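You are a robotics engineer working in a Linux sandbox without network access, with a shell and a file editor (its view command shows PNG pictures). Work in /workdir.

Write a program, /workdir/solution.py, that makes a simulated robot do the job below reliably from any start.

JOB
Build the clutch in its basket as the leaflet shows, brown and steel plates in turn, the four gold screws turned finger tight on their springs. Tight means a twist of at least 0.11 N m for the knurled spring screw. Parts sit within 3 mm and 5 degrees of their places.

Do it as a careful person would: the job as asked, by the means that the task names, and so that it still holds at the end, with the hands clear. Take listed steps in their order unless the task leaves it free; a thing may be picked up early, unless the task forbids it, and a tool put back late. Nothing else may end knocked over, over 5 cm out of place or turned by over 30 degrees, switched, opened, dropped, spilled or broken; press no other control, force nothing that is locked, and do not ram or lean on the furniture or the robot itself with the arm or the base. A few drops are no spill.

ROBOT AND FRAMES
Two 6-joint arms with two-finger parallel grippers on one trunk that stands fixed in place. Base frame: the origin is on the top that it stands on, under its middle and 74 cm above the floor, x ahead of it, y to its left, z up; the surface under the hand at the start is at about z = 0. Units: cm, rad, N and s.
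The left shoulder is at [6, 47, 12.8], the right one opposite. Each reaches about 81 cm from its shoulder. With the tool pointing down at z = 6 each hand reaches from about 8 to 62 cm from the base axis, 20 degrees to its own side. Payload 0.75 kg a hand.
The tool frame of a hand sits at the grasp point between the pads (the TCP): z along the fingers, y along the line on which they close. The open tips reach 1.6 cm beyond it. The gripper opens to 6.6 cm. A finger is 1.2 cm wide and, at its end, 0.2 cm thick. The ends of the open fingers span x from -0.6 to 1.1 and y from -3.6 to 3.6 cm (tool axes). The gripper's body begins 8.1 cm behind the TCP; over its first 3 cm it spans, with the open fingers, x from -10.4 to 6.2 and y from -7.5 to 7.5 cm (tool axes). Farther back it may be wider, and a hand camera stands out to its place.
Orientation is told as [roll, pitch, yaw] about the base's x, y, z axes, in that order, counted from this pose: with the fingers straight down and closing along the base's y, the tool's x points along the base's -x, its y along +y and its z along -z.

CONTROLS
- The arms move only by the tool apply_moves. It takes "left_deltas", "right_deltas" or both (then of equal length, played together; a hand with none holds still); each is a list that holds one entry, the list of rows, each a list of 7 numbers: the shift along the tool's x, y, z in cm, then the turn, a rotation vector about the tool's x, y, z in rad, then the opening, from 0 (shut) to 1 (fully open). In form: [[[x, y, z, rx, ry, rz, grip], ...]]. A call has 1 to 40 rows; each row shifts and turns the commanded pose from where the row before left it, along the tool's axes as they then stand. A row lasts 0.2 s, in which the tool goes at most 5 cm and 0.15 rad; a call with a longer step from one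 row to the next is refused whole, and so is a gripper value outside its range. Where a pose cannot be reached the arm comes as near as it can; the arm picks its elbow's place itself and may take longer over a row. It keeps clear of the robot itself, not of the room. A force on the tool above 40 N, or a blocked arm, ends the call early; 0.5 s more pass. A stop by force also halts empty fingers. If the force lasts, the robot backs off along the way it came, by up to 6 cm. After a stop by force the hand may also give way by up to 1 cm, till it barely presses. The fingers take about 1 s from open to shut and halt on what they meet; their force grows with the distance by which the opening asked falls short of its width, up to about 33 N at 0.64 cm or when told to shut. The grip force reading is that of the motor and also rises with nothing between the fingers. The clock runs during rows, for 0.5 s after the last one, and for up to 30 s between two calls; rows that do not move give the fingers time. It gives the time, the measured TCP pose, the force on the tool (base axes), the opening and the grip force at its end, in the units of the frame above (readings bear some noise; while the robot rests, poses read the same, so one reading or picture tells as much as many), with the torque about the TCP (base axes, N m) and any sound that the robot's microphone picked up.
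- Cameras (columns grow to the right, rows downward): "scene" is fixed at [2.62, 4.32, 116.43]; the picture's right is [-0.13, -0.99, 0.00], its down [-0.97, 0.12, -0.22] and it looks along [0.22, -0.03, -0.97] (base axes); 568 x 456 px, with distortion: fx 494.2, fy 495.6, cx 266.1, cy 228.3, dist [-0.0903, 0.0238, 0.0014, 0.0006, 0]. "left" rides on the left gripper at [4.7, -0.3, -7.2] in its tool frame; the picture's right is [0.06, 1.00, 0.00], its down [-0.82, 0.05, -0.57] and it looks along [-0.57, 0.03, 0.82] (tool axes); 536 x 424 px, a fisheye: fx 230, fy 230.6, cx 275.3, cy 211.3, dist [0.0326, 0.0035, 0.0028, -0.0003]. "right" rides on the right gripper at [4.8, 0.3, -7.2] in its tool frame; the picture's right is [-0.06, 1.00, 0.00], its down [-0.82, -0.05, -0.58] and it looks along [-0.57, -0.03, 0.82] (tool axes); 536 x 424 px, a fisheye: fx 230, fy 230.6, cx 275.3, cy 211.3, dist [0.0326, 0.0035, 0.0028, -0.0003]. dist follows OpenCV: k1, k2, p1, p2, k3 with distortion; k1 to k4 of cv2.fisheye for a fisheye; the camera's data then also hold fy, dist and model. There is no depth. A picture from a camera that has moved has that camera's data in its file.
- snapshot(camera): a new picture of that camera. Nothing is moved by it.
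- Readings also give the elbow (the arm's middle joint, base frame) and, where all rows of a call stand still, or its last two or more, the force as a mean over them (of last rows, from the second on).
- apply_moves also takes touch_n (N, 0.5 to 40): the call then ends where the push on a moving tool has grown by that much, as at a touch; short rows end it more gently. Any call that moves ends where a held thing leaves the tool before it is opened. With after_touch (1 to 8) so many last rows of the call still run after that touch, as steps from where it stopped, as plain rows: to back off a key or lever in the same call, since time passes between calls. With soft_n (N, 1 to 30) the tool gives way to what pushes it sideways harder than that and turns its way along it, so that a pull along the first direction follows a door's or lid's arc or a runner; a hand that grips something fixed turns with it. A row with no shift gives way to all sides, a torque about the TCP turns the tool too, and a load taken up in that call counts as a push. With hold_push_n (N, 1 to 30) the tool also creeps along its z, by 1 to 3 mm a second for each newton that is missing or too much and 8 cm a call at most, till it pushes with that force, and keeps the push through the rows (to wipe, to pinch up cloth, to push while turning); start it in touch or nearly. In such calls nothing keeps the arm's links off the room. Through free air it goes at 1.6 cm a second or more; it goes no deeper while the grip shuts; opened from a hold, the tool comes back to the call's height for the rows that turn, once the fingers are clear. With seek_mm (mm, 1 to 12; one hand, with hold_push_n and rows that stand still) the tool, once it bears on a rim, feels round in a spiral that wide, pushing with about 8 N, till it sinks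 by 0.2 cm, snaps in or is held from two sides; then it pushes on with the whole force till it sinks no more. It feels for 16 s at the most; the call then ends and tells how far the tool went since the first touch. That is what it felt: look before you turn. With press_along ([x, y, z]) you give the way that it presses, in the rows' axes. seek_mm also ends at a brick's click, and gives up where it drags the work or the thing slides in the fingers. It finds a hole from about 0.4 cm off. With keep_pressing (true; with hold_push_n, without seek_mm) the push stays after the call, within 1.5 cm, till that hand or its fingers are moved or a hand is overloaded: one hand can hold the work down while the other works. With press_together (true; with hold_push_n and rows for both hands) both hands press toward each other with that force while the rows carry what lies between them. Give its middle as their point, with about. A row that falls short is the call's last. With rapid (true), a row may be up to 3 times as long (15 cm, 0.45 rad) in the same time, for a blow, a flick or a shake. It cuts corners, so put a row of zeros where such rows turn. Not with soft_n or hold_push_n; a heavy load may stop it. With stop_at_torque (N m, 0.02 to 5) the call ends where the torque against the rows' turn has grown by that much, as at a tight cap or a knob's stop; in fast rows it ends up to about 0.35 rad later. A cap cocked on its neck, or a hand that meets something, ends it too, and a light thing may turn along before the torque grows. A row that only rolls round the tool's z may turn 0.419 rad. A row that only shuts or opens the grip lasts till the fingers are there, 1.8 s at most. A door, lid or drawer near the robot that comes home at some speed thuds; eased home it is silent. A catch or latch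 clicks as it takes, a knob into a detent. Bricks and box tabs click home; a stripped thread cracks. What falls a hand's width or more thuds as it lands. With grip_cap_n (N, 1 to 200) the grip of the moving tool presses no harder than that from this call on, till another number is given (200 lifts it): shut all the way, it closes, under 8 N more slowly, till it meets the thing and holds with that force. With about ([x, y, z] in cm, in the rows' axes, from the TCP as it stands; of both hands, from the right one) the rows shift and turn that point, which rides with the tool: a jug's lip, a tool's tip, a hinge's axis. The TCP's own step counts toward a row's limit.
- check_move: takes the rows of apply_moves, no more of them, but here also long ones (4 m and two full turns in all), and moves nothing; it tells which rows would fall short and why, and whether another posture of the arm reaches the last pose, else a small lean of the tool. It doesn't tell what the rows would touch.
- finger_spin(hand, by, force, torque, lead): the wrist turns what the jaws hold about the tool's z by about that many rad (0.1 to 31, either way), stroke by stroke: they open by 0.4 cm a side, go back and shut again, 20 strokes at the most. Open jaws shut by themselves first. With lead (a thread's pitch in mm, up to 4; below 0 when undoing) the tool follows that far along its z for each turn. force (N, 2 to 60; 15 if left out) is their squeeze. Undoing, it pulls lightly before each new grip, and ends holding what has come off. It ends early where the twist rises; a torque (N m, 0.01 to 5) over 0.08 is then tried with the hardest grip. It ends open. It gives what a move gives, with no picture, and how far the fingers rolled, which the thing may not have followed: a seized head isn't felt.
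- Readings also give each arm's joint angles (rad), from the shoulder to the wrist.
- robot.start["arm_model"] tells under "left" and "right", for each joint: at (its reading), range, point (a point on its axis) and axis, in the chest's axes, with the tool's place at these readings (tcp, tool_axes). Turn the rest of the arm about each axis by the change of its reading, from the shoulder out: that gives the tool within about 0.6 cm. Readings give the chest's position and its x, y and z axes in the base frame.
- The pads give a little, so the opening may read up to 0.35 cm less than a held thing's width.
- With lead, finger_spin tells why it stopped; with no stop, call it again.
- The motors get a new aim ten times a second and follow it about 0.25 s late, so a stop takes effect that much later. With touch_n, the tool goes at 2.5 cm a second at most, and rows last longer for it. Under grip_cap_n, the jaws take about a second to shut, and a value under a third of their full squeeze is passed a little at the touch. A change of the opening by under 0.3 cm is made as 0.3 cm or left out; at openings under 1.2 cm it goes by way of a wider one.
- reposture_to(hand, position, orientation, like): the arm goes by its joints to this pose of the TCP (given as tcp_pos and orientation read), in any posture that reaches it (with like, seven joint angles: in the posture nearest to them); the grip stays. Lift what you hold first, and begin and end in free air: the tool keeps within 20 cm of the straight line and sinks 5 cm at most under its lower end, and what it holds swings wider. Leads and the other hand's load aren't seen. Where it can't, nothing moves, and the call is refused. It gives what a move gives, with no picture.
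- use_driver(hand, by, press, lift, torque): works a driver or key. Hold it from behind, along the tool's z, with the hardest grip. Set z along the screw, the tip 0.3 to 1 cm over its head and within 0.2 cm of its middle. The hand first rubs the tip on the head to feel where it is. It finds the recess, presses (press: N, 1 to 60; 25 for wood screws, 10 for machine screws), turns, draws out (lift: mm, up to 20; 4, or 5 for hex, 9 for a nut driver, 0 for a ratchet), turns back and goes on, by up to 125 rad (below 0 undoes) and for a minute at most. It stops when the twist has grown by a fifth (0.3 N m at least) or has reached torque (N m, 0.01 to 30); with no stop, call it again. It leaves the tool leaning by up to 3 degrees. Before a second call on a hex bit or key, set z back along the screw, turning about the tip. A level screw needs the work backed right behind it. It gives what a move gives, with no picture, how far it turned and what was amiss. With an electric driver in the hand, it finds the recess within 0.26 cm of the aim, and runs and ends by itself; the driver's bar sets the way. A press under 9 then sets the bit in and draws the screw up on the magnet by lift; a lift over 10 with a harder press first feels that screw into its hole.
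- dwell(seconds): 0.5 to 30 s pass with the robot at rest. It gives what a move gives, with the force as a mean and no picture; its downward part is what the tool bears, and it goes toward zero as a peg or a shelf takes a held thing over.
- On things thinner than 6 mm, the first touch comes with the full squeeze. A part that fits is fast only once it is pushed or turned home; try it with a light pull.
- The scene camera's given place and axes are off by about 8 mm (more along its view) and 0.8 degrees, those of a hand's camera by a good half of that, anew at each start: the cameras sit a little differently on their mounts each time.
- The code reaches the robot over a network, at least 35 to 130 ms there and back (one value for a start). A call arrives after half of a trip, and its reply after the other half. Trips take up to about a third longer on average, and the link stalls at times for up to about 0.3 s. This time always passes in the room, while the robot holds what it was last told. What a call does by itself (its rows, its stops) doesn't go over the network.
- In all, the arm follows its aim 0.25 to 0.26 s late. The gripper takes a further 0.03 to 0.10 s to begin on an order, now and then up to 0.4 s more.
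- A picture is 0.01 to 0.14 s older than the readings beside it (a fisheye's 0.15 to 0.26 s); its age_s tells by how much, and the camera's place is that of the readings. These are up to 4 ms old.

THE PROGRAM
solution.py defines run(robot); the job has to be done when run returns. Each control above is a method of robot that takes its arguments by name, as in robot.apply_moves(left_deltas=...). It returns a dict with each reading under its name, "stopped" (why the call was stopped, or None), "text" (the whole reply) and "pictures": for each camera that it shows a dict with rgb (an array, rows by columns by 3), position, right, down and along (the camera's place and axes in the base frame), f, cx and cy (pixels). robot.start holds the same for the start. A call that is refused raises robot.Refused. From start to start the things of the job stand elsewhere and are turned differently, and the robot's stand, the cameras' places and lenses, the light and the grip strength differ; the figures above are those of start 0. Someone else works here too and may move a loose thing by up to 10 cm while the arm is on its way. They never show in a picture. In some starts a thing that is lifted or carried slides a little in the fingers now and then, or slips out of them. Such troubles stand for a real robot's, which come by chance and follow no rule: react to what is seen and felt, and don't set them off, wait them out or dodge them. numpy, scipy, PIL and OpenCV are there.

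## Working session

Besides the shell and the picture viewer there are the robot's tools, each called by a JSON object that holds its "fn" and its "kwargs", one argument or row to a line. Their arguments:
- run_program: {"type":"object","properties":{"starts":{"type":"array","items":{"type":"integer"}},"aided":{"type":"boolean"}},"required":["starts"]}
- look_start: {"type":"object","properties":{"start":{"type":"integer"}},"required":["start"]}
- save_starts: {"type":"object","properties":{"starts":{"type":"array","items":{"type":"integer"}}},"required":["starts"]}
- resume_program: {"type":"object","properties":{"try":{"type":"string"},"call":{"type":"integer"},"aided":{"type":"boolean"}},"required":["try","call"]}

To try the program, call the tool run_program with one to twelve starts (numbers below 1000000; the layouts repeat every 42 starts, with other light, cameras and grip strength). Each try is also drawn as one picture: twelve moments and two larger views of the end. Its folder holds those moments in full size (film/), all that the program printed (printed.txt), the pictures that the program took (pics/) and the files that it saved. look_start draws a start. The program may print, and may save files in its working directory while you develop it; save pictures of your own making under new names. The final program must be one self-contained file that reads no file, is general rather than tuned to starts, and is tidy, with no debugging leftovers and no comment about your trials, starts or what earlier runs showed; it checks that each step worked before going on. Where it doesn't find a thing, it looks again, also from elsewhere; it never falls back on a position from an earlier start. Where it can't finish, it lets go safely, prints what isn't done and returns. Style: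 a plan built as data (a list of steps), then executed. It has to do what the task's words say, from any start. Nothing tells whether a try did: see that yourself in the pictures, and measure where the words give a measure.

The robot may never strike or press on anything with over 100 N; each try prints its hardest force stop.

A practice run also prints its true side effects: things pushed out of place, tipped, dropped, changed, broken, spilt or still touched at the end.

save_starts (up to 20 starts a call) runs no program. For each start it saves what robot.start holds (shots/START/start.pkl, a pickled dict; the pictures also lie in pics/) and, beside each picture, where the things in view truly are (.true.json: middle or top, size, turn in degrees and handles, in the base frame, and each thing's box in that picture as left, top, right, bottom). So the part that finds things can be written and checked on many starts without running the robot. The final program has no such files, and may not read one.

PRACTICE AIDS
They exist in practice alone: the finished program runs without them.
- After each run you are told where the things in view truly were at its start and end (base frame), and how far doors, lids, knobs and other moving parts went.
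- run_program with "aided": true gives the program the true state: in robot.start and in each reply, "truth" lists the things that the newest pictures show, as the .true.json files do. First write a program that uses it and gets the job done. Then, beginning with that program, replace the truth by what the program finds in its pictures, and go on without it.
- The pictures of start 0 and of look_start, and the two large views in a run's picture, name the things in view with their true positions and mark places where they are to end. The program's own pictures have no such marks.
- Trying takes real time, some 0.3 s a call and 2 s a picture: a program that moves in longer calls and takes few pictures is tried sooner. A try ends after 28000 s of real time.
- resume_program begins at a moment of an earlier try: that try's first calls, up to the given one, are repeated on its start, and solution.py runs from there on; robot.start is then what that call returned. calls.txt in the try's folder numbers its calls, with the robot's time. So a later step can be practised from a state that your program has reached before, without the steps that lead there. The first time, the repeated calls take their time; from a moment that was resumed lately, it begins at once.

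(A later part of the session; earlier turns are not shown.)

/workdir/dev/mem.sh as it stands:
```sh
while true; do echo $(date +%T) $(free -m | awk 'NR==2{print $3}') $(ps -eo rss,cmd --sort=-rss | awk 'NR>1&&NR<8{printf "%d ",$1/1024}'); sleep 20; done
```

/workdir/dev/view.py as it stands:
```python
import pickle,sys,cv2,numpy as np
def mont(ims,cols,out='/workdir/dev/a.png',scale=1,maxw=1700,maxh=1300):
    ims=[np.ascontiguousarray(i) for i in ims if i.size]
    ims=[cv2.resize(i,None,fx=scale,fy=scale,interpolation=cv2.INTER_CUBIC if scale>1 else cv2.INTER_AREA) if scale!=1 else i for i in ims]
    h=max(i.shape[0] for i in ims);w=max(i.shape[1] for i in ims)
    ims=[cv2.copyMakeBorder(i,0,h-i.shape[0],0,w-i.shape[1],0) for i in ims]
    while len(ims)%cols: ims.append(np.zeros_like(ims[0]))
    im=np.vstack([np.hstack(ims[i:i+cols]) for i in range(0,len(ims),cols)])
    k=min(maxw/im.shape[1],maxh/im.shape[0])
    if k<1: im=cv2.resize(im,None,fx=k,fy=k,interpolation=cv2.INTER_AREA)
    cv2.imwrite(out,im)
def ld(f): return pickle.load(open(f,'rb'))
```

View /workdir/dev/a.png

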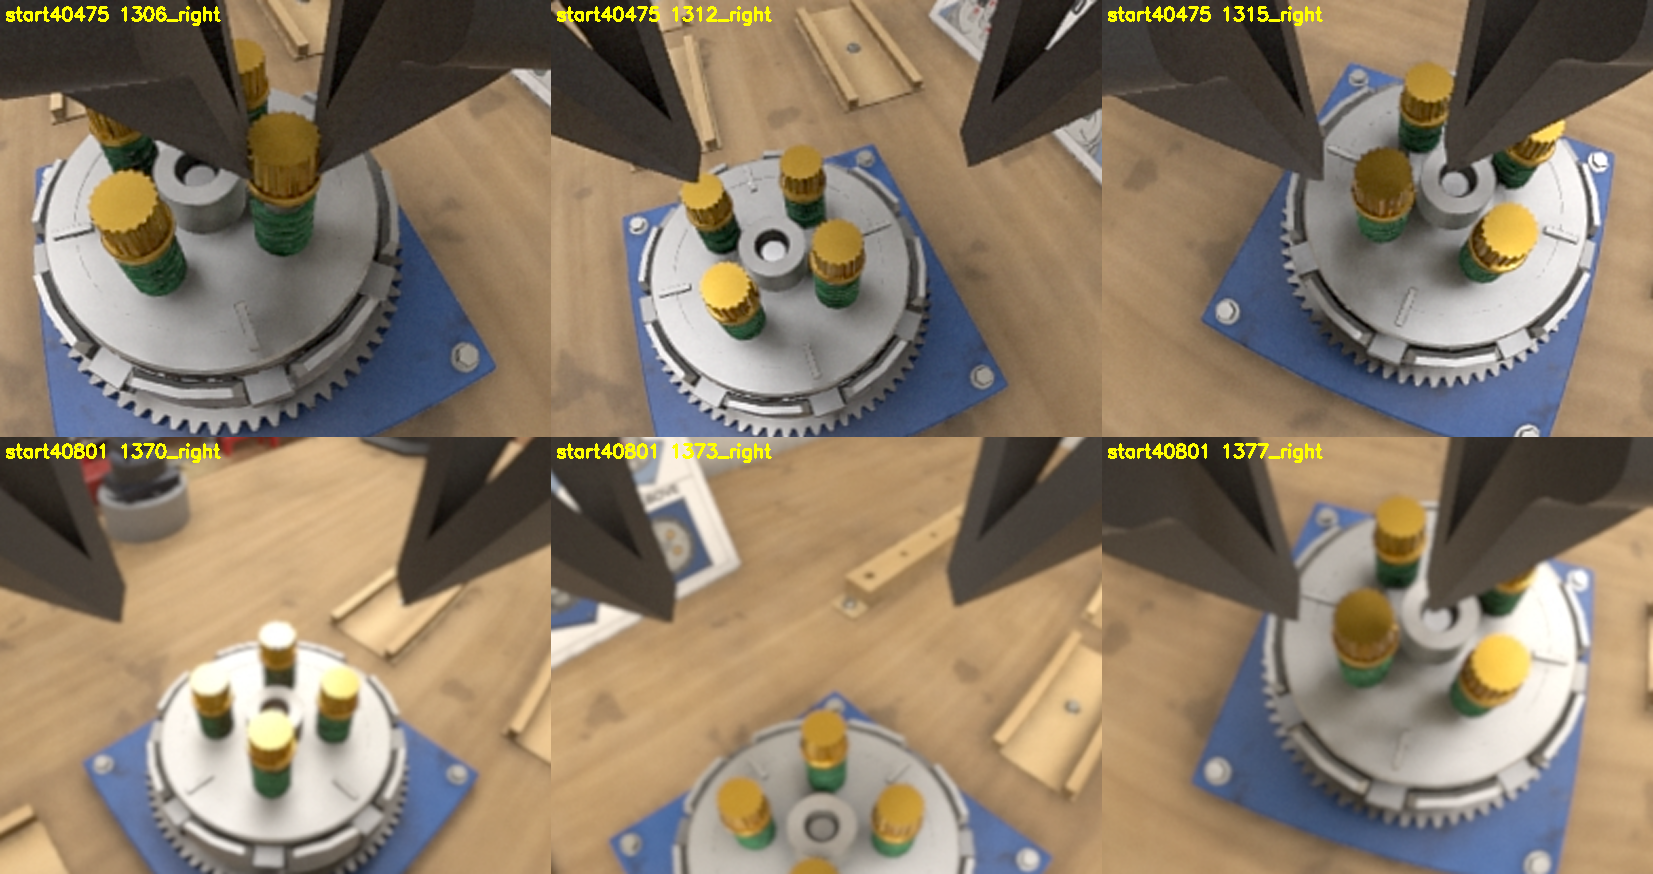

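```bash
cd /workdir; cmp solution.py dev/solution_final_c.py && echo same; wc -l solution.py; ls; ps aux | grep -c mem.sh
```

```text
same
2607 solution.py
dev
pics
runs
shots
solution.py
src
start0
2
```

{"fn": "run_program", "kwargs": {
  "starts": [42157,42498,42816,43142,43496,43841]
}}

```text
start 42157: the program ran to its end; ended at 2264 s after 1290 calls; force stops 0; side effects: none; picture: runs/058_start42157/film.png
truly, at the start (base frame, cm): brown friction plate middle [28.5, 14.0, 1.5], turned -90.0 degrees; steel clutch plate middle [22.8, -23.9, 1.0], turned -86.0 degrees; brown friction plate middle [28.5, 30.0, 1.5], turned -90.0 degrees; steel clutch plate middle [25.4, -42.4, 1.4], turned -88.0 degrees; brown friction plate middle [44.5, 14.0, 1.5], turned -90.0 degrees; clutch lifter middle [17.7, -1.8, 1.7], turned 5.0 degrees; pressure plate middle [49.4, 34.6, 1.3], turned 83.0 degrees; green clutch spring middle [42.8, -33.4, 1.2], turned -169.0 degrees; green clutch spring middle [43.8, -16.5, 1.2], turned 60.0 degrees; green clutch spring middle [41.8, -29.6, 1.2], turned -65.0 degrees; green clutch spring middle [45.6, -1.2, 1.2], turned -25.0 degrees; knurled spring screw middle [49.9, -2.5, 1.2], turned -143.0 degrees; knurled spring screw middle [23.8, -51.4, 1.2], turned -70.0 degrees; knurled spring screw middle [46.1, -12.9, 1.2], turned -71.0 degrees; knurled spring screw middle [29.5, -47.8, 0.9], turned 115.0 degrees
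truly, at the end (base frame, cm): brown friction plate middle [33.0, -5.0, 4.8], turned -90.0 degrees; brown friction plate middle [33.0, -5.0, 5.8], turned -91.0 degrees; brown friction plate middle [33.0, -5.0, 5.3], turned -90.0 degrees; clutch lifter middle [33.0, -5.0, 6.3], turned -26.0 degrees; pressure plate middle [33.0, -5.0, 7.2], turned -1.0 degrees; green clutch spring middle [34.9, -6.9, 8.0], turned -96.0 degrees; green clutch spring middle [34.9, -3.1, 8.0], turned 45.0 degrees; green clutch spring middle [31.1, -3.1, 8.0], turned -7.0 degrees; green clutch spring middle [31.1, -6.8, 8.0], turned -113.0 degrees; knurled spring screw middle [31.1, -3.1, 9.4], turned -151.0 degrees; knurled spring screw middle [34.9, -6.9, 9.4], turned -69.0 degrees; knurled spring screw middle [34.9, -3.1, 9.4], turned 64.0 degrees; knurled spring screw middle [31.1, -6.9, 9.4], turned -66.0 degrees
spring 1: the spring is not where it was
spring 3: the spring is not where it was

start 42498: the program ran to its end; ended at 2239 s after 1319 calls; force stops 0; side effects: none; picture: runs/058_start42498/film.png
truly, at the start (base frame, cm): brown friction plate middle [23.5, 19.0, 1.5], turned -90.0 degrees; steel clutch plate middle [23.3, -20.8, 1.4], turned -76.0 degrees; brown friction plate middle [23.5, 35.0, 1.5], turned -90.0 degrees; steel clutch plate middle [25.3, -36.1, 1.4], turned -90.0 degrees; brown friction plate middle [39.5, 19.0, 1.5], turned -90.0 degrees; clutch lifter middle [45.9, -1.5, 1.7], turned -131.0 degrees; pressure plate middle [44.8, 44.6, 1.3], turned 13.0 degrees; green clutch spring middle [46.3, 4.7, 1.2], turned 69.0 degrees; green clutch spring middle [36.4, -43.2, 1.2], turned -74.0 degrees; green clutch spring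 middle [12.1, -32.1, 1.2], turned -162.0 degrees; green clutch spring middle [36.0, -31.9, 1.2], turned 148.0 degrees; knurled spring screw middle [45.9, -12.1, 1.2], turned 8.0 degrees; knurled spring screw middle [40.4, -2.4, 1.2], turned 57.0 degrees; knurled spring screw middle [35.3, -18.4, 1.2], turned 160.0 degrees; knurled spring screw middle [48.5, -33.4, 1.2], turned 44.0 degrees; leaflet middle [62.8, 4.7, 13.3], turned -91.0 degrees
truly, at the end (base frame, cm): brown friction plate middle [28.0, 0.0, 4.8], turned 180.0 degrees; brown friction plate middle [27.9, 0.0, 5.8], turned 180.0 degrees; brown friction plate middle [28.0, 0.0, 5.3], turned -180.0 degrees; clutch lifter middle [28.0, 0.0, 6.3], turned 24.0 degrees; pressure plate middle [28.0, 0.0, 7.2], turned -90.0 degrees; green clutch spring middle [29.9, 2.0, 8.0], turned 20.0 degrees; green clutch spring middle [29.9, -1.9, 8.0], turned 27.0 degrees; green clutch spring middle [26.1, -1.8, 8.0], turned 137.0 degrees; green clutch spring middle [26.1, 2.0, 8.0], turned -137.0 degrees; knurled spring screw middle [26.1, -1.9, 9.4], turned -39.0 degrees; knurled spring screw middle [29.9, 1.9, 9.4], turned -38.0 degrees; knurled spring screw middle [26.1, 1.9, 9.4], turned -121.0 degrees; knurled spring screw middle [29.9, -1.9, 9.4], turned -155.0 degrees
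first steel plate: the right arm was stopped: stopped in row 9 (right hand): the held thing left the tool; the commanded pose is now the measured one
lifter: the lifter is not where it was
lifter: the lifter is not where it was

start 42816: the program ran to its end; ended at 2267 s after 1308 calls; force stops 0; side effects: none; picture: runs/058_start42816/film.png
truly, at the start (base frame, cm): brown friction plate middle [23.5, 9.0, 1.5], turned -90.0 degrees; steel clutch plate middle [18.6, -25.5, 0.8], turned -97.0 degrees; brown friction plate middle [23.5, 25.0, 1.5], turned -90.0 degrees; steel clutch plate middle [23.5, -45.0, 1.4], turned -90.0 degrees; brown friction plate middle [39.5, 9.0, 1.5], turned -90.0 degrees; clutch lifter middle [37.4, -27.5, 1.7], turned -12.0 degrees; pressure plate middle [44.0, 31.2, 1.3], turned -170.0 degrees; green clutch spring middle [45.2, -21.6, 1.2], turned -166.0 degrees; green clutch spring middle [32.6, -57.1, 1.2], turned -131.0 degrees; green clutch spring middle [41.3, -15.3, 1.2], turned 83.0 degrees; green clutch spring middle [56.9, -42.7, 1.2], turned -87.0 degrees; knurled spring screw middle [38.4, -9.3, 0.9], turned -23.0 degrees; knurled spring screw middle [23.8, -54.2, 1.2], turned -42.0 degrees; knurled spring screw middle [24.2, -36.0, 1.4], turned 21.0 degrees; knurled spring screw middle [15.4, -18.4, 1.0], turned -166.0 degrees; leaflet middle [61.0, -13.9, 13.3], turned -90.0 degrees
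truly, at the end (base frame, cm): brown friction plate middle [28.0, -10.0, 4.8], turned -90.0 degrees; brown friction plate middle [28.0, -10.0, 5.8], turned -90.0 degrees; brown friction plate middle [28.0, -10.0, 5.3], turned -90.0 degrees; clutch lifter middle [28.0, -10.0, 6.3], turned 8.0 degrees; pressure plate middle [28.0, -10.0, 7.2], turned 180.0 degrees; green clutch spring middle [26.1, -8.1, 8.0], turned -91.0 degrees; green clutch spring middle [29.8, -11.9, 8.0], turned -41.0 degrees; green clutch spring middle [29.9, -8.1, 8.0], turned 97.0 degrees; green clutch spring middle [26.0, -11.9, 8.0], turned -45.0 degrees; knurled spring screw middle [29.9, -8.1, 9.4], turned 65.0 degrees; knurled spring screw middle [29.9, -11.9, 9.4], turned -143.0 degrees; knurled spring screw middle [26.1, -11.9, 9.4], turned -106.0 degrees; knurled spring screw middle [26.1, -8.1, 9.4], turned -5.0 degrees

start 43142: the program ran to its end; ended at 2193 s after 1256 calls; force stops 0; side effects: none; picture: runs/058_start43142/film.png
truly, at the start (base frame, cm): brown friction plate middle [28.5, 19.0, 1.5], turned -90.0 degrees; steel clutch plate middle [17.4, -9.2, 0.1], turned -81.0 degrees; brown friction plate middle [28.5, 35.0, 1.5], turned -90.0 degrees; steel clutch plate middle [30.2, -34.5, 1.4], turned -88.0 degrees; brown friction plate middle [44.5, 19.0, 1.5], turned -90.0 degrees; clutch lifter middle [39.0, -26.2, 1.7], turned 128.0 degrees; pressure plate middle [46.7, 37.6, 1.3], turned 87.0 degrees; green clutch spring middle [45.0, -22.1, 1.2], turned -93.0 degrees; green clutch spring middle [53.3, -6.7, 1.2], turned -90.0 degrees; green clutch spring middle [40.5, -33.3, 1.2], turned -8.0 degrees; green clutch spring middle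 [41.7, -40.9, 1.2], turned -151.0 degrees; knurled spring screw middle [51.4, -43.3, 1.2], turned -109.0 degrees; knurled spring screw middle [43.7, -9.7, 1.2], turned -113.0 degrees; knurled spring screw middle [47.5, -8.3, 1.2], turned -126.0 degrees; knurled spring screw middle [44.8, -42.5, 1.2], turned 159.0 degrees; leaflet middle [67.1, 5.2, 13.3], turned -89.0 degrees
truly, at the end (base frame, cm): brown friction plate middle [33.0, 0.0, 4.8], turned -180.0 degrees; brown friction plate middle [33.0, 0.0, 5.8], turned 179.0 degrees; brown friction plate middle [33.0, 0.0, 5.3], turned -180.0 degrees; clutch lifter middle [33.0, 0.0, 6.3], turned 144.0 degrees; pressure plate middle [33.0, 0.1, 7.2], turned 0.0 degrees; green clutch spring middle [31.1, 1.9, 8.0], turned -4.0 degrees; green clutch spring middle [34.9, 1.9, 8.0], turned -92.0 degrees; green clutch spring middle [31.1, -1.9, 8.0], turned 35.0 degrees; green clutch spring middle [35.0, -1.9, 8.0], turned -62.0 degrees; knurled spring screw middle [34.9, -1.9, 9.4], turned -6.0 degrees; knurled spring screw middle [34.9, 1.9, 9.4], turned 72.0 degrees; knurled spring screw middle [31.1, 1.9, 9.4], turned 156.0 degrees; knurled spring screw middle [31.1, -1.9, 9.4], turned 89.0 degrees

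start 43496: the program ran to its end; ended at 2163 s after 1222 calls; force stops 0; side effects: none; picture: runs/058_start43496/film.png
truly, at the start (base frame, cm): brown friction plate middle [23.5, 24.0, 1.5], turned -90.0 degrees; steel clutch plate middle [23.6, -14.5, 1.4], turned -88.0 degrees; brown friction plate middle [23.5, 40.0, 1.5], turned -90.0 degrees; steel clutch plate middle [23.5, -30.0, 1.4], turned -90.0 degrees; brown friction plate middle [39.5, 24.0, 1.5], turned -90.0 degrees; clutch lifter middle [44.5, -3.9, 1.7], turned -174.0 degrees; pressure plate middle [55.5, 38.3, 1.3], turned -138.0 degrees; green clutch spring middle [33.8, -22.1, 1.2], turned 131.0 degrees; green clutch spring middle [5.3, -31.5, 1.2], turned 133.0 degrees; green clutch spring middle [47.8, 6.3, 1.2], turned 117.0 degrees; green clutch spring middle [37.3, -14.0, 1.2], turned 51.0 degrees; knurled spring screw middle [34.5, -9.0, 1.2], turned 32.0 degrees; knurled spring screw middle [23.9, -6.5, 1.2], turned -147.0 degrees; knurled spring screw middle [19.9, -29.3, 2.0], turned -65.0 degrees; knurled spring screw middle [25.5, -21.6, 1.2], turned 100.0 degrees; leaflet middle [61.4, 4.7, 13.3], turned -92.0 degrees
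truly, at the end (base frame, cm): brown friction plate middle [28.0, 4.9, 5.8], turned 180.0 degrees; clutch lifter middle [28.0, 5.0, 6.3], turned 170.0 degrees; pressure plate middle [28.0, 5.0, 7.2], turned 180.0 degrees; green clutch spring middle [26.1, 3.1, 8.0], turned 166.0 degrees; green clutch spring middle [29.9, 3.1, 8.0], turned -4.0 degrees; green clutch spring middle [29.9, 7.0, 8.0], turned 58.0 degrees; green clutch spring middle [26.1, 6.9, 8.0], turned 126.0 degrees; knurled spring screw middle [26.1, 6.9, 9.4], turned -42.0 degrees; knurled spring screw middle [29.9, 6.9, 9.4], turned 59.0 degrees; knurled spring screw middle [29.9, 3.1, 9.4], turned 44.0 degrees; knurled spring screw middle [26.1, 3.1, 9.4], turned -109.0 degrees

start 43841: the program ran to its end; ended at 2400 s after 1342 calls; force stops 0; side effects: none; picture: runs/058_start43841/film.png
truly, at the start (base frame, cm): brown friction plate middle [28.5, 19.0, 1.5], turned -90.0 degrees; steel clutch plate middle [28.5, -19.0, 1.4], turned -90.0 degrees; brown friction plate middle [28.5, 35.0, 1.5], turned -90.0 degrees; steel clutch plate middle [34.8, -35.6, 0.9], turned -94.0 degrees; brown friction plate middle [44.5, 19.0, 1.5], turned -90.0 degrees; clutch lifter middle [48.2, 1.1, 1.7], turned 114.0 degrees; pressure plate middle [42.9, 36.7, 1.3], turned -86.0 degrees; green clutch spring middle [44.6, -5.2, 1.2], turned -113.0 degrees; green clutch spring middle [14.5, -17.6, 1.2], turned -128.0 degrees; green clutch spring middle [8.7, -26.3, 1.2], turned -42.0 degrees; green clutch spring middle [37.2, -16.9, 1.2], turned -40.0 degrees; knurled spring screw middle [30.0, -7.7, 2.1], turned -1.0 degrees; knurled spring screw middle [30.0, -27.9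, 0.9], turned 56.0 degrees; knurled spring screw middle [51.8, -18.2, 1.2], turned 48.0 degrees; knurled spring screw middle [40.1, -3.8, 2.1], turned -69.0 degrees; leaflet middle [63.9, -5.5, 13.3], turned -88.0 degrees
truly, at the end (base frame, cm): brown friction plate middle [33.0, 0.0, 4.8], turned 180.0 degrees; brown friction plate middle [33.0, 0.0, 5.8], turned 180.0 degrees; brown friction plate middle [33.0, 0.0, 5.3], turned 180.0 degrees; clutch lifter middle [33.0, 0.0, 6.3], turned 117.0 degrees; pressure plate middle [33.0, 0.0, 7.2], turned 180.0 degrees; green clutch spring middle [34.9, 1.9, 8.0], turned -113.0 degrees; green clutch spring middle [31.1, -1.9, 8.0], turned -144.0 degrees; green clutch spring middle [34.8, -1.9, 8.0], turned -162.0 degrees; green clutch spring middle [31.1, 1.9, 8.0], turned 36.0 degrees; knurled spring screw middle [34.9, 1.9, 9.4], turned -27.0 degrees; knurled spring screw middle [31.1, -1.9, 9.4], turned 57.0 degrees; knurled spring screw middle [31.1, 1.9, 9.4], turned -139.0 degrees; knurled spring screw middle [34.9, -1.9, 9.4], turned 62.0 degrees
```

View /workdir/runs/058_start42498/film.png

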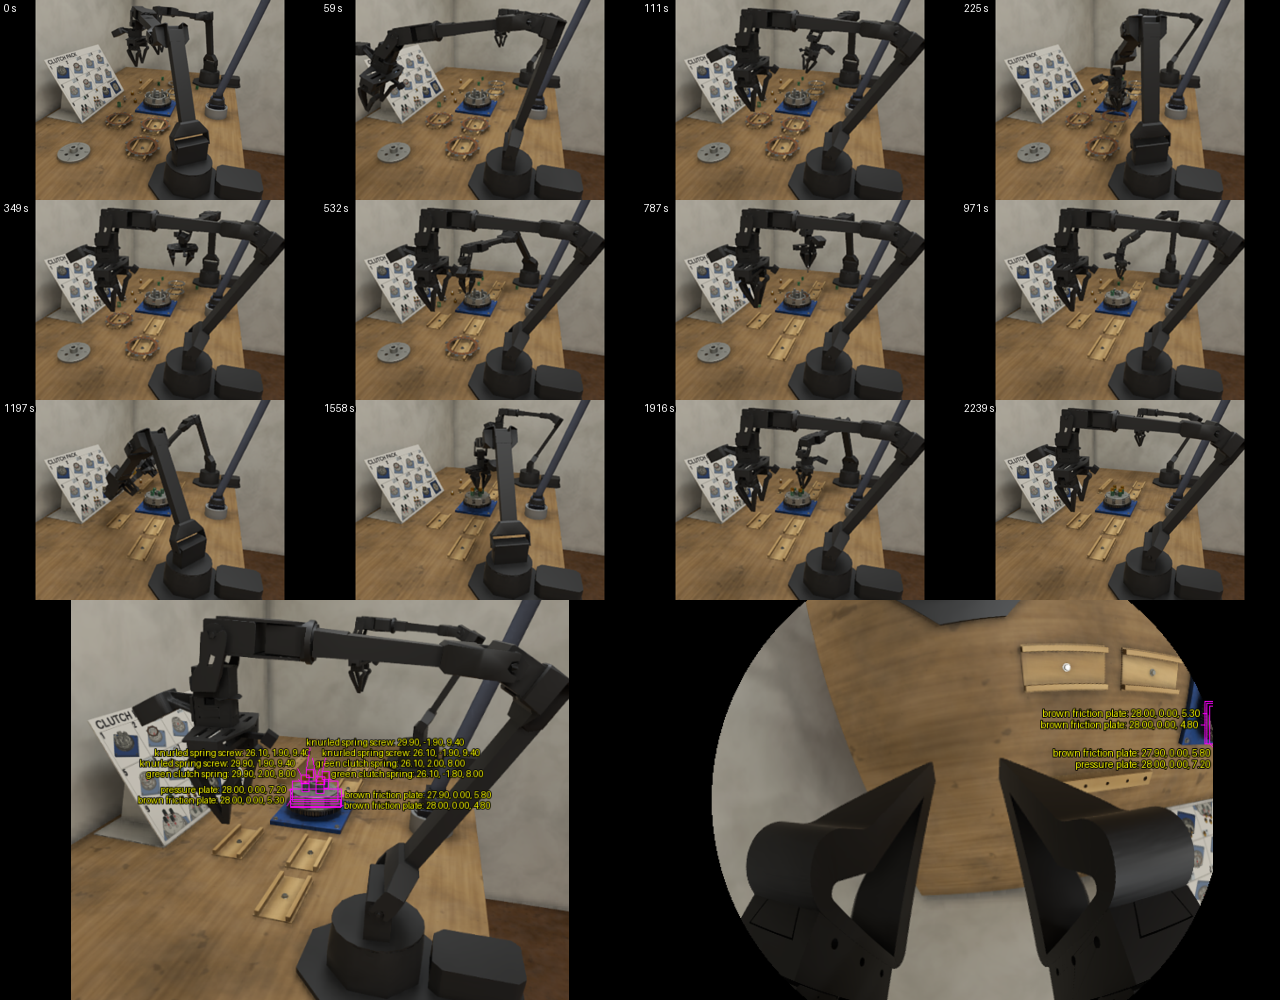

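View /workdir/runs/058_start43496/film.png

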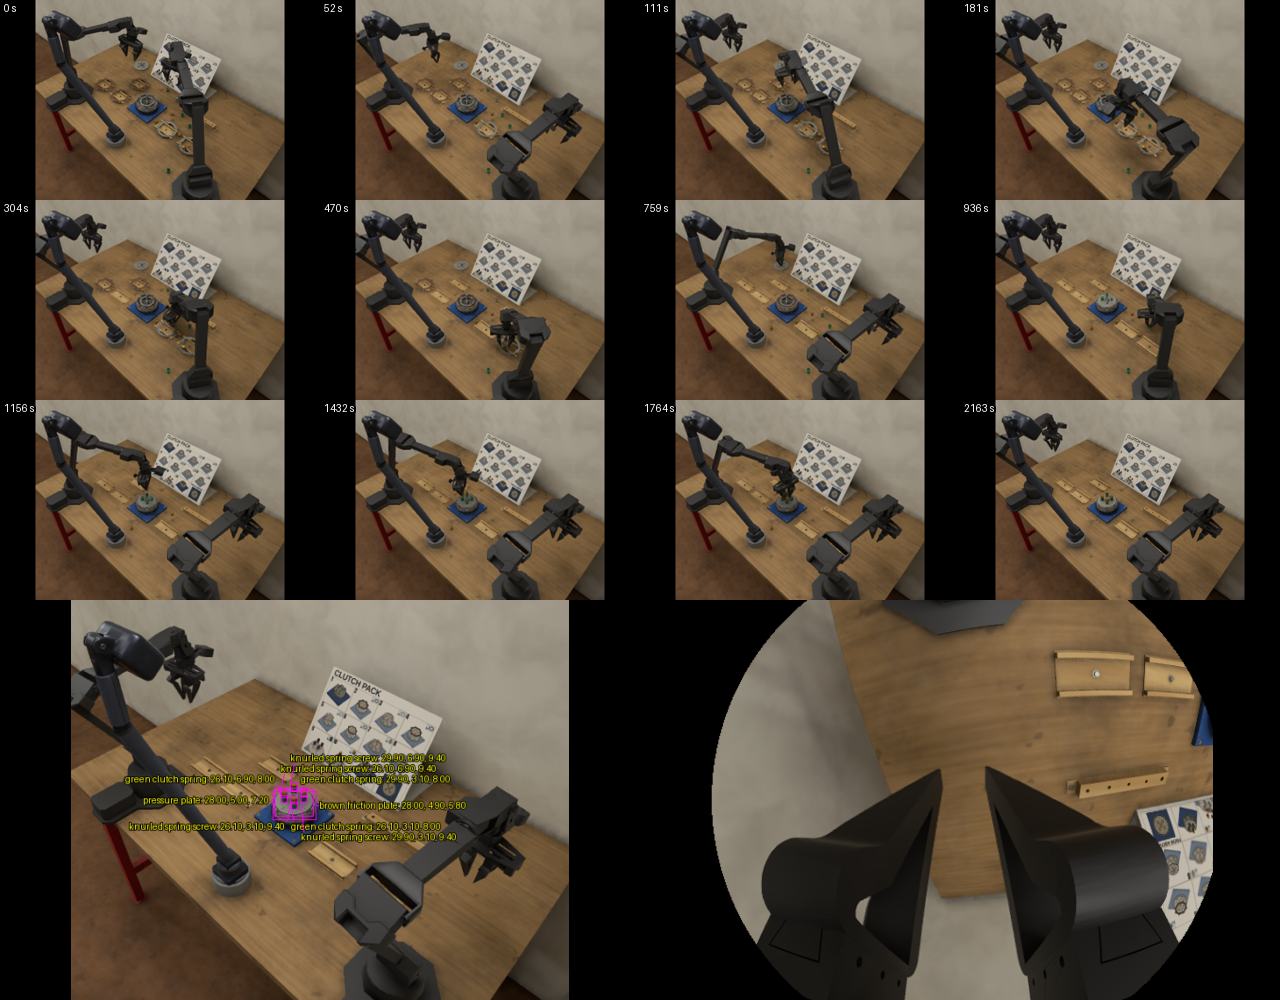

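```bash
cd /workdir; for d in runs/057_* runs/058_*; do echo "== $d"; cat $d/printed.txt | head -20; grep -c "left the tool" $d/calls.txt; done; head -5 runs/058_start42498/calls.txt; ls runs/058_start42498
```

```text
== runs/057_start40140
spring 2: the spring is not where it was
spring 4: the spring is not where it was
0
== runs/057_start40475
screw 3: the fingers missed the screw
screw 4: the fingers missed the screw
screw 4: the right arm cannot reach a pose
screw 4: the fingers missed the screw
0
== runs/057_start40801
0
== runs/057_start41122
0
== runs/057_start41467
0
== runs/057_start41814
screw 1: the fingers missed the screw
screw 1: the screw is not where it was
0
== runs/058_start42157
spring 1: the spring is not where it was
spring 3: the spring is not where it was
0
== runs/058_start42498
first steel plate: the right arm was stopped: stopped in row 9 (right hand): the held thing left the tool; the commanded pose is now the measured one
lifter: the lifter is not where it was
lifter: the lifter is not where it was
0
== runs/058_start42816
0
== runs/058_start43142
0
== runs/058_start43496
0
== runs/058_start43841
0
1 0.3 s snapshot
2 0.3 s snapshot
3 2.5 s reposture_to
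4 5.9 s apply_moves
5 6.7 s reposture_to
calls.txt
film
film.png
pics
printed.txt
solution.py
```

```bash
cd /workdir; awk '$2>250 && $2<470' runs/058_start42498/calls.txt | awk '{printf "%s:%s:%s ", $1,$2,substr($4,1,4)}'; echo; ls runs/058_start42498/pics | grep png | head -120 | tr '\n' ' '; echo; cat dev/pm2.py
```

```text
160:251.4:appl 161:253.2:appl 162:253.3:snap 163:258.5:appl 164:259.6:repo 165:262.8:appl 166:262.9:snap 167:263.6:repo 168:267.4:appl 169:267.5:snap 170:273.8:appl 171:274.6:repo 172:280.7:appl 173:280.8:snap 174:281.6:repo 175:283.6:appl 176:285.2:appl 177:286.3:appl 178:287.3:appl 179:288.3:appl 180:290.9:appl 181:291.7:repo 182:292.8:appl 183:294.0:appl 184:295.1:appl 185:296.1:appl 186:296.9:repo 187:298.0:appl 188:301.0:appl 189:306.9:appl 190:306.9:snap 191:307.7:repo 192:309.9:appl 193:309.9:snap 194:310.7:repo 195:312.5:appl 196:312.5:snap 197:313.3:repo 198:318.7:appl 199:319.7:repo 200:322.9:appl 201:324.2:appl 202:324.3:snap 203:325.2:repo 204:329.0:appl 205:329.0:snap 206:329.8:repo 207:337.0:appl 208:337.1:snap 209:348.6:repo 210:353.1:appl 211:353.2:snap 212:353.9:repo 213:357.7:appl 214:357.8:snap 215:363.8:appl 216:364.5:repo 217:366.7:appl 218:366.7:snap 219:367.6:repo 220:369.6:appl 221:370.7:appl 222:372.3:appl 223:373.5:appl 224:374.4:appl 225:376.8:appl 226:376.8:snap 227:382.0:appl 228:382.1:snap 229:383.0:repo 230:386.4:appl 231:387.9:appl 232:389.3:appl 233:390.5:appl 234:391.9:appl 235:393.0:appl 236:393.1:snap 237:394.6:appl 238:394.6:snap 239:396.2:appl 240:397.5:appl 241:398.7:appl 242:399.9:appl 243:401.6:appl 244:403.4:appl 245:403.4:snap 246:405.0:appl 247:405.0:snap 248:406.8:appl 249:406.9:snap 250:408.3:appl 251:409.2:appl 252:410.2:appl 253:413.1:appl 254:414.5:appl 255:414.6:snap 256:419.7:appl 257:420.8:repo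 258:424.0:appl 259:424.0:snap 260:424.8:repo 261:428.8:appl 262:428.8:snap 263:431.9:appl 264:432.7:repo 265:437.7:appl 266:437.8:snap 267:438.6:repo 268:440.6:appl 269:441.9:appl 270:443.1:appl 271:444.7:appl 272:445.8:appl 273:446.8:appl 274:449.2:appl 275:449.2:snap 276:454.2:appl 277:454.2:snap 278:455.2:repo 279:458.4:appl 280:459.8:appl 281:459.8:snap 282:461.6:appl 283:461.7:snap 284:463.0:appl 285:464.1:appl 286:465.0:appl 287:467.8:appl 288:469.8:appl 289:469.8:snap 
000_left.png 000_right.png 000_scene.png 001_right.png 002_left.png 008_left.png 012_left.png 015_left.png 019_left.png 022_left.png 026_left.png 030_left.png 033_left.png 034_left.png 038_left.png 041_left.png 045_left.png 049_left.png 053_left.png 056_left.png 060_left.png 064_left.png 067_left.png 071_left.png 074_left.png 081_right.png 084_right.png 088_right.png 091_right.png 095_right.png 099_right.png 102_right.png 106_right.png 107_right.png 1097_right.png 1100_right.png 1104_right.png 110_right.png 1115_right.png 1117_right.png 1123_left.png 1125_left.png 1140_left.png 1142_left.png 1146_left.png 114_right.png 1150_left.png 1157_left.png 1162_right.png 117_right.png 120_right.png 1234_right.png 1237_right.png 1241_right.png 1249_right.png 124_right.png 1251_right.png 1257_left.png 1259_left.png 1274_left.png 1277_left.png 127_right.png 1285_left.png 1292_left.png 1297_left.png 1303_left.png 1308_right.png 130_right.png 133_right.png 136_right.png 140_right.png 143_right.png 150_left.png 153_left.png 158_left.png 169_left.png 171_left.png 180_left.png 183_left.png 190_left.png 194_right.png 198_right.png 202_right.png 221_left.png 224_left.png 227_left.png 234_right.png 237_right.png 241_right.png 245_right.png 248_right.png 252_right.png 261_right.png 263_right.png 272_right.png 274_right.png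 281_right.png 283_right.png 285_right.png 292_right.png 296_left.png 299_left.png 304_left.png 313_left.png 315_left.png 320_left.png 322_left.png 328_left.png 332_right.png 336_right.png 340_right.png 347_right.png 350_right.png 356_right.png 363_right.png 366_right.png 368_right.png 375_right.png 379_left.png 382_left.png 
import sys,glob,os,cv2,numpy as np
from view import mont
d=glob.glob(f'/workdir/runs/{sys.argv[1]}*')[0];a,b=int(sys.argv[2]),int(sys.argv[3]);box=eval(sys.argv[4]);sc=float(sys.argv[5]);cols=int(sys.argv[6])
ims=[]
for f in sorted((f for f in glob.glob(d+'/pics/*.png') if 'scene' not in f),key=lambda f:int(os.path.basename(f).split('_')[0])):
    if a<=int(os.path.basename(f).split('_')[0])<=b:
        im=cv2.imread(f)[box[0]:box[1],box[2]:box[3]][::-1,::-1];im=cv2.resize((255*(im/255.)**.75).astype(np.uint8),None,fx=sc,fy=sc,interpolation=cv2.INTER_CUBIC)
        cv2.putText(im,os.path.basename(f)[:-4],(5,20),0,.6,(0,255,255),2);ims.append(im)
mont(ims,cols,out='/workdir/dev/'+(sys.argv[7] if len(sys.argv)>7 else 'a.png'))
```

```bash
cd /workdir; grep -n "open(\|pickle\|import \|truth\|imwrite\|save(" solution.py; echo ---; grep -n -i "start [0-9]\|trial\|earlier run\|debug\|TODO\|practice" solution.py; echo ---; sed -n 1,60p solution.py; echo ...; tail -130 solution.py
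```

```text
6:from collections import Counter
7:from contextlib import contextmanager, suppress
8:from dataclasses import dataclass, replace
9:from functools import cache
10:from itertools import islice, product
12:import cv2
13:import numpy as np
14:from scipy import ndimage
15:from scipy.optimize import least_squares
16:from scipy.spatial.distance import cdist
17:from scipy.spatial.transform import Rotation
---
281:        def misses(trial):
282:            return np.concatenate([((view.project(carry(trial, points)) - seen) * out).sum(1)
1584:                trials = states + spread * dice.normal(size=states.shape) * [1, 1, 1, 0.2, 0.2]
1585:                rated = self.rate(trials)
1586:                states, scores = np.where((rated > scores)[:, None], trials, states), np.maximum(rated, scores)
---
"""Build the clutch pack: five plates, the lifter, the pressure plate, four springs and four screws.

The arms' readings are only roughly true, so every grasp and every insertion is steered by
fitting models of the parts to the hand cameras' pictures. Units: cm, rad, N.
"""
from collections import Counter
from contextlib import contextmanager, suppress
from dataclasses import dataclass, replace
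from functools import cache
from itertools import islice, product

import cv2
import numpy as np
from scipy import ndimage
from scipy.optimize import least_squares
from scipy.spatial.distance import cdist
from scipy.spatial.transform import Rotation

X, Y, Z = np.eye(3)


class Trouble(Exception):
    """A step did not work out."""


class Stopped(Trouble):
    """The robot ended a move early."""


# ---------------------------------------------------------------- poses (4 x 4 matrices)

def rot(vector):
    return cv2.Rodrigues(np.asarray(vector, float))[0]


def rotvec(matrix):
    skew = np.array([matrix[2, 1] - matrix[1, 2], matrix[0, 2] - matrix[2, 0], matrix[1, 0] - matrix[0, 1]]) / 2
    sine, cosine = np.sqrt(skew @ skew), (np.trace(matrix) - 1) / 2
    if cosine < -0.9:
        return Rotation.from_matrix(matrix).as_rotvec()
    return skew * (np.arctan2(sine, cosine) / sine if sine > 1e-12 else 1.0)


def cross(a, b):
    return np.array([a[1] * b[2] - a[2] * b[1], a[2] * b[0] - a[0] * b[2], a[0] * b[1] - a[1] * b[0]])


def frame(axes=None, at=(0, 0, 0)):
    pose = np.eye(4)
    pose[:3, 3] = at
    if axes is not None:
        pose[:3, :3] = axes
    return pose


def shift(x, y, z):
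    return frame(at=(x, y, z))


def yawed(angle):
...
                take = self.taking(rider, lambda arm, grip: 0.0 if any(True for _ in self.layings(arm, rider.shape, grip.pose, grip.width)) else np.inf)[1]
                if take:
                    self.failures[rider] += 1
                    return self.pick(rider, take)
        self.failures[thing] += 1
        take = self.route(step, thing)[2]
        if take:
            return self.pick(thing, take)
        hangs = isinstance(step.part, Ring) and apart(thing.pose, world.clutch.pose) < 1
        take = self.touching(thing)[1] if hangs else None
        if take is None:
            raise Trouble(f"the {step.part.name} cannot be gripped where it lies")
        self.drag_round(thing, take)

    def pass_on(self, arm, step):
        """Bring the part in a hand one stage nearer to its seat."""
        part, grip_pose = arm.load.shape, inverse(arm.held)
        if part is step.part:
            cost, turn = self.placing(arm, step, grip_pose, arm.opening)
            if cost < 10 + 4 * self.failures[arm.load] and arm.attempts < 2:
                arm.attempts += 1
                return self.insert(arm, step, turn)
            if isinstance(part, SmallPart) and grip_pose[2, 2] > -0.5:
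                way = self.meeting(arm, grip_pose, arm.opening, self.final_grips(self.other(arm), step))[1]
                if way:
                    return self.hand_over(arm, *way)
            pose = self.laying(arm, step, grip_pose, arm.opening)
            if pose is not None:
                return self.put_down(arm, pose)
        self.put_aside(arm)

    def put_aside(self, arm):
        pose = next(self.layings(arm, arm.load.shape, inverse(arm.held), arm.opening), None)
        if pose is None:
            raise Trouble(f"there is no place for the {arm.load.shape.name}")
        self.put_down(arm, pose)

    def advance(self, step):
        """Do the next thing that the step needs; tells whether it is done."""
        laden = [arm for arm in self.arms if arm.load]
        if isinstance(step, LookOver):
            self.look_over()
        elif isinstance(step, Tighten):
            self.tighten(step)
        elif self.unchecked:
            self.confirm(step)
        elif laden:
            self.pass_on(laden[0], step)
            return False
        else:
            self.fetch(step)
            return False
        return True

    def recover(self, step):
        """Get the hands into free air, and find again what they have lost; it may have dropped into its seat."""
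        for arm in self.arms:
            arm.relax()
            if arm.load and arm.opening < 0.15:
                thing = arm.load
                thing.pose = arm.tool @ arm.held
                if thing.shape is step.part and apart(thing.pose, self.world.clutch.pose @ step.at(0)) < 5:
                    self.unchecked = thing
                else:
                    self.lost.append(thing)
                arm.let_go(2)
            if self.room_at(arm, [arm.angles])[0] < 1.5:
                with suppress(Trouble):
                    self.rise(arm, 4)
        while self.lost:
            thing = self.lost[-1]
            if not self.find_again(thing.shape, thing.core) and isinstance(thing.shape, Plate):
                self.unchecked = thing
            self.lost.pop()

    def carry_out(self, step):
        self.setbacks, troubled = 0, False
        for _ in range(60):
            try:
                if troubled:
                    troubled = False
                    self.recover(step)
                if self.advance(step):
                    return
            except self.mishaps as trouble:
                self.setbacks, troubled = self.setbacks + 1, True
                print(f"{step.name}: {trouble}")
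                if self.setbacks > self.MOST_SETBACKS:
                    break
        raise Trouble(f"gave up on {step.name}")

    def clear_hands(self):
        for arm in self.arms:
            for action in (self.put_aside if arm.load and arm.opening > 0.15 else None, self.park):
                try:
                    if action:
                        action(arm)
                except self.mishaps as trouble:
                    print(f"clearing the {arm.side} hand: {trouble}")


# ---------------------------------------------------------------- the plan

RING_RELEASES = (6.5, 6.9, 7.0, 7.1, 7.2)
PLAN = [
    LookOver("looking the table over"),
    Insert("first brown plate", BROWN, (0, 0, 4.7), BASKET_TOP, RING_RELEASES, 0.1),
    Insert("first steel plate", STEEL, (0, 0, 5.0), BASKET_TOP, RING_RELEASES, 0.1),
    Insert("second brown plate", BROWN, (0, 0, 5.2), BASKET_TOP, RING_RELEASES, 0.1),
    Insert("second steel plate", STEEL, (0, 0, 5.5), BASKET_TOP, RING_RELEASES, 0.1),
    Insert("third brown plate", BROWN, (0, 0, 5.7), BASKET_TOP, RING_RELEASES, 0.1),
    Insert("lifter", LIFTER, (0, 0, 4.6), SHAFT_TOP, (4.9, 5.2), 0.06),
    Insert("pressure plate", PRESSURE_PLATE, (0, 0, 6.0), POST_TOP, (6.3, 7.0, 7.6), 0.07),
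    *(Insert(f"spring {k}", SPRING, (*post, 6.85), POST_TOP, (7.3, 7.8), 0.07, slack=0.55, cant=0.22) for k, post in enumerate(POSTS, 1)),
    *(step for k, post in enumerate(POSTS, 1) for step in (
        Insert(f"screw {k}", SCREW, (*post, 9.88), POST_TOP + 1.1, (9.88,), 0.06, slant=0.5, slack=0.18),
        Tighten(f"tightening screw {k}", post, 9.28, 0.11)))]


def run(robot):
    builder = Builder(robot, [step.part for step in PLAN if isinstance(step, Insert)])
    to_do = list(PLAN)
    try:
        while to_do:
            builder.carry_out(to_do[0])
            to_do.pop(0)
    except Trouble as trouble:
        print(f"Stopped: {trouble}. Not done: {', '.join(step.name for step in to_do)}.")
    finally:
        builder.clear_hands()
```

```bash
cd /workdir/dev; python pm2.py 058_start42498 245 395 "(0,424,0,536)" 0.55 5; ls /workdir/runs/058_start42498/pics | grep png | awk -F_ '$1>=234 && $1<=400' | sort -n | tr '\n' ' '; sed -n 200,215p /workdir/runs/058_start42498/calls.txt
```

```text
234_right.png 237_right.png 241_right.png 245_right.png 248_right.png 252_right.png 261_right.png 263_right.png 272_right.png 274_right.png 281_right.png 283_right.png 285_right.png 292_right.png 296_left.png 299_left.png 304_left.png 313_left.png 315_left.png 320_left.png 322_left.png 328_left.png 332_right.png 336_right.png 340_right.png 347_right.png 350_right.png 356_right.png 363_right.png 366_right.png 368_right.png 375_right.png 379_left.png 382_left.png 386_left.png 395_left.png 397_left.png 200 322.9 s apply_moves
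201 324.2 s apply_moves
202 324.3 s snapshot
203 325.2 s reposture_to
204 329.0 s apply_moves
205 329.0 s snapshot
206 329.8 s reposture_to
207 337.0 s apply_moves
208 337.1 s snapshot
209 348.6 s reposture_to
210 353.1 s apply_moves
211 353.2 s snapshot
212 353.9 s reposture_to
213 357.7 s apply_moves
214 357.8 s snapshot
215 363.8 s apply_moves
```

View /workdir/dev/a.png

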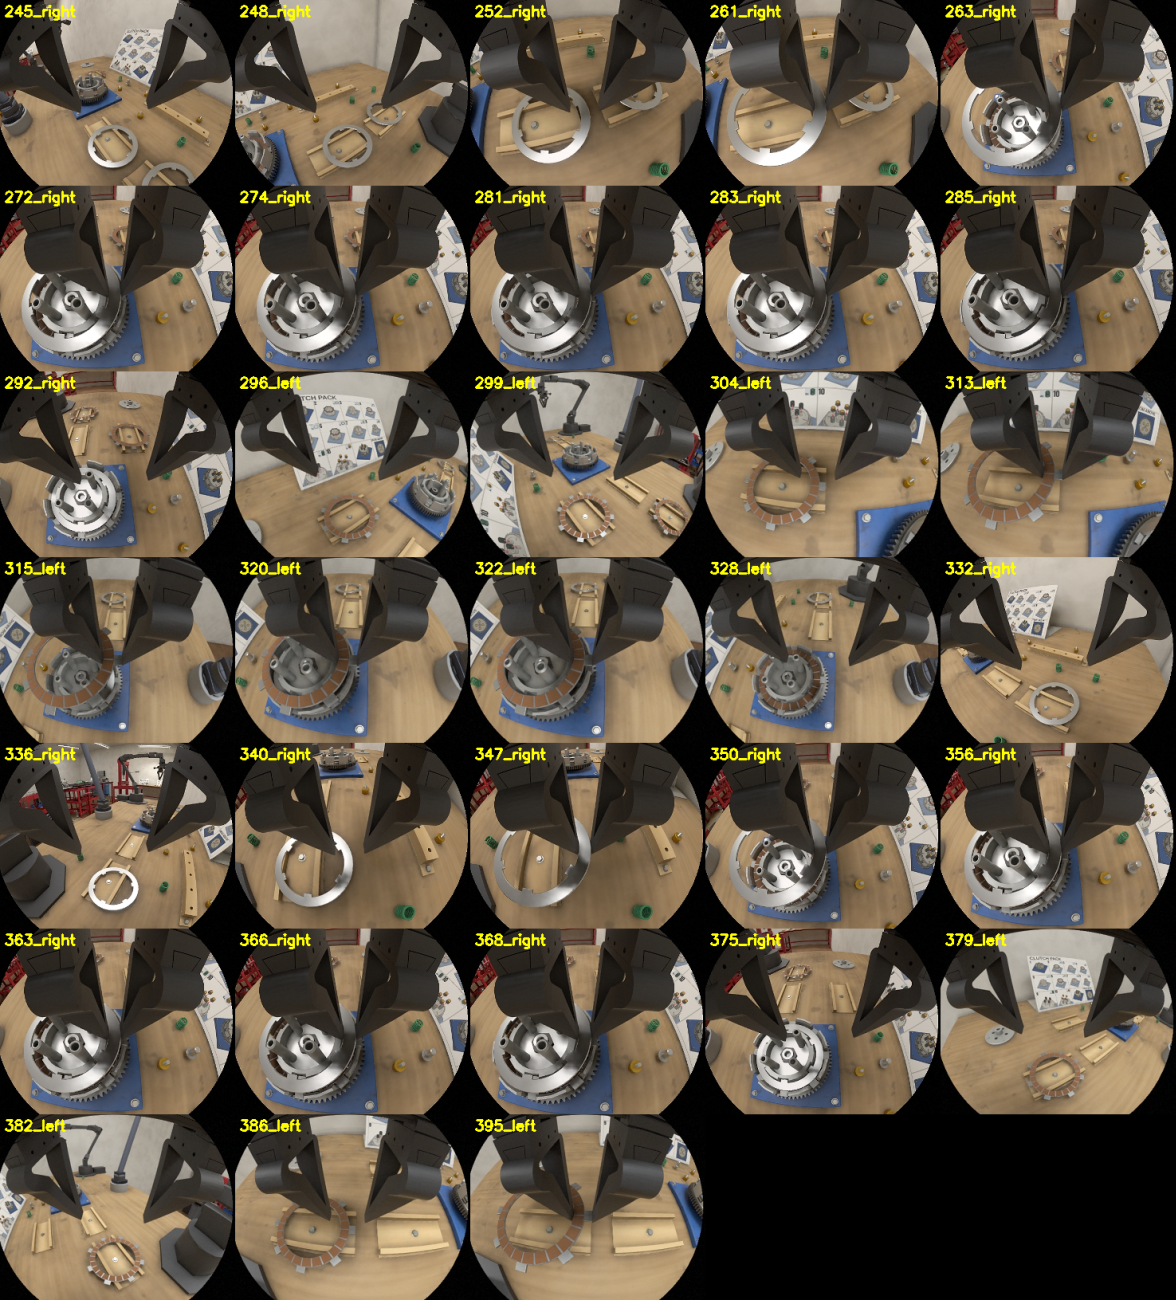

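```bash
cd /workdir/dev; python pm2.py 058_start42498 190 245 "(0,424,0,536)" 0.6 4
```

```text
(no output)
```

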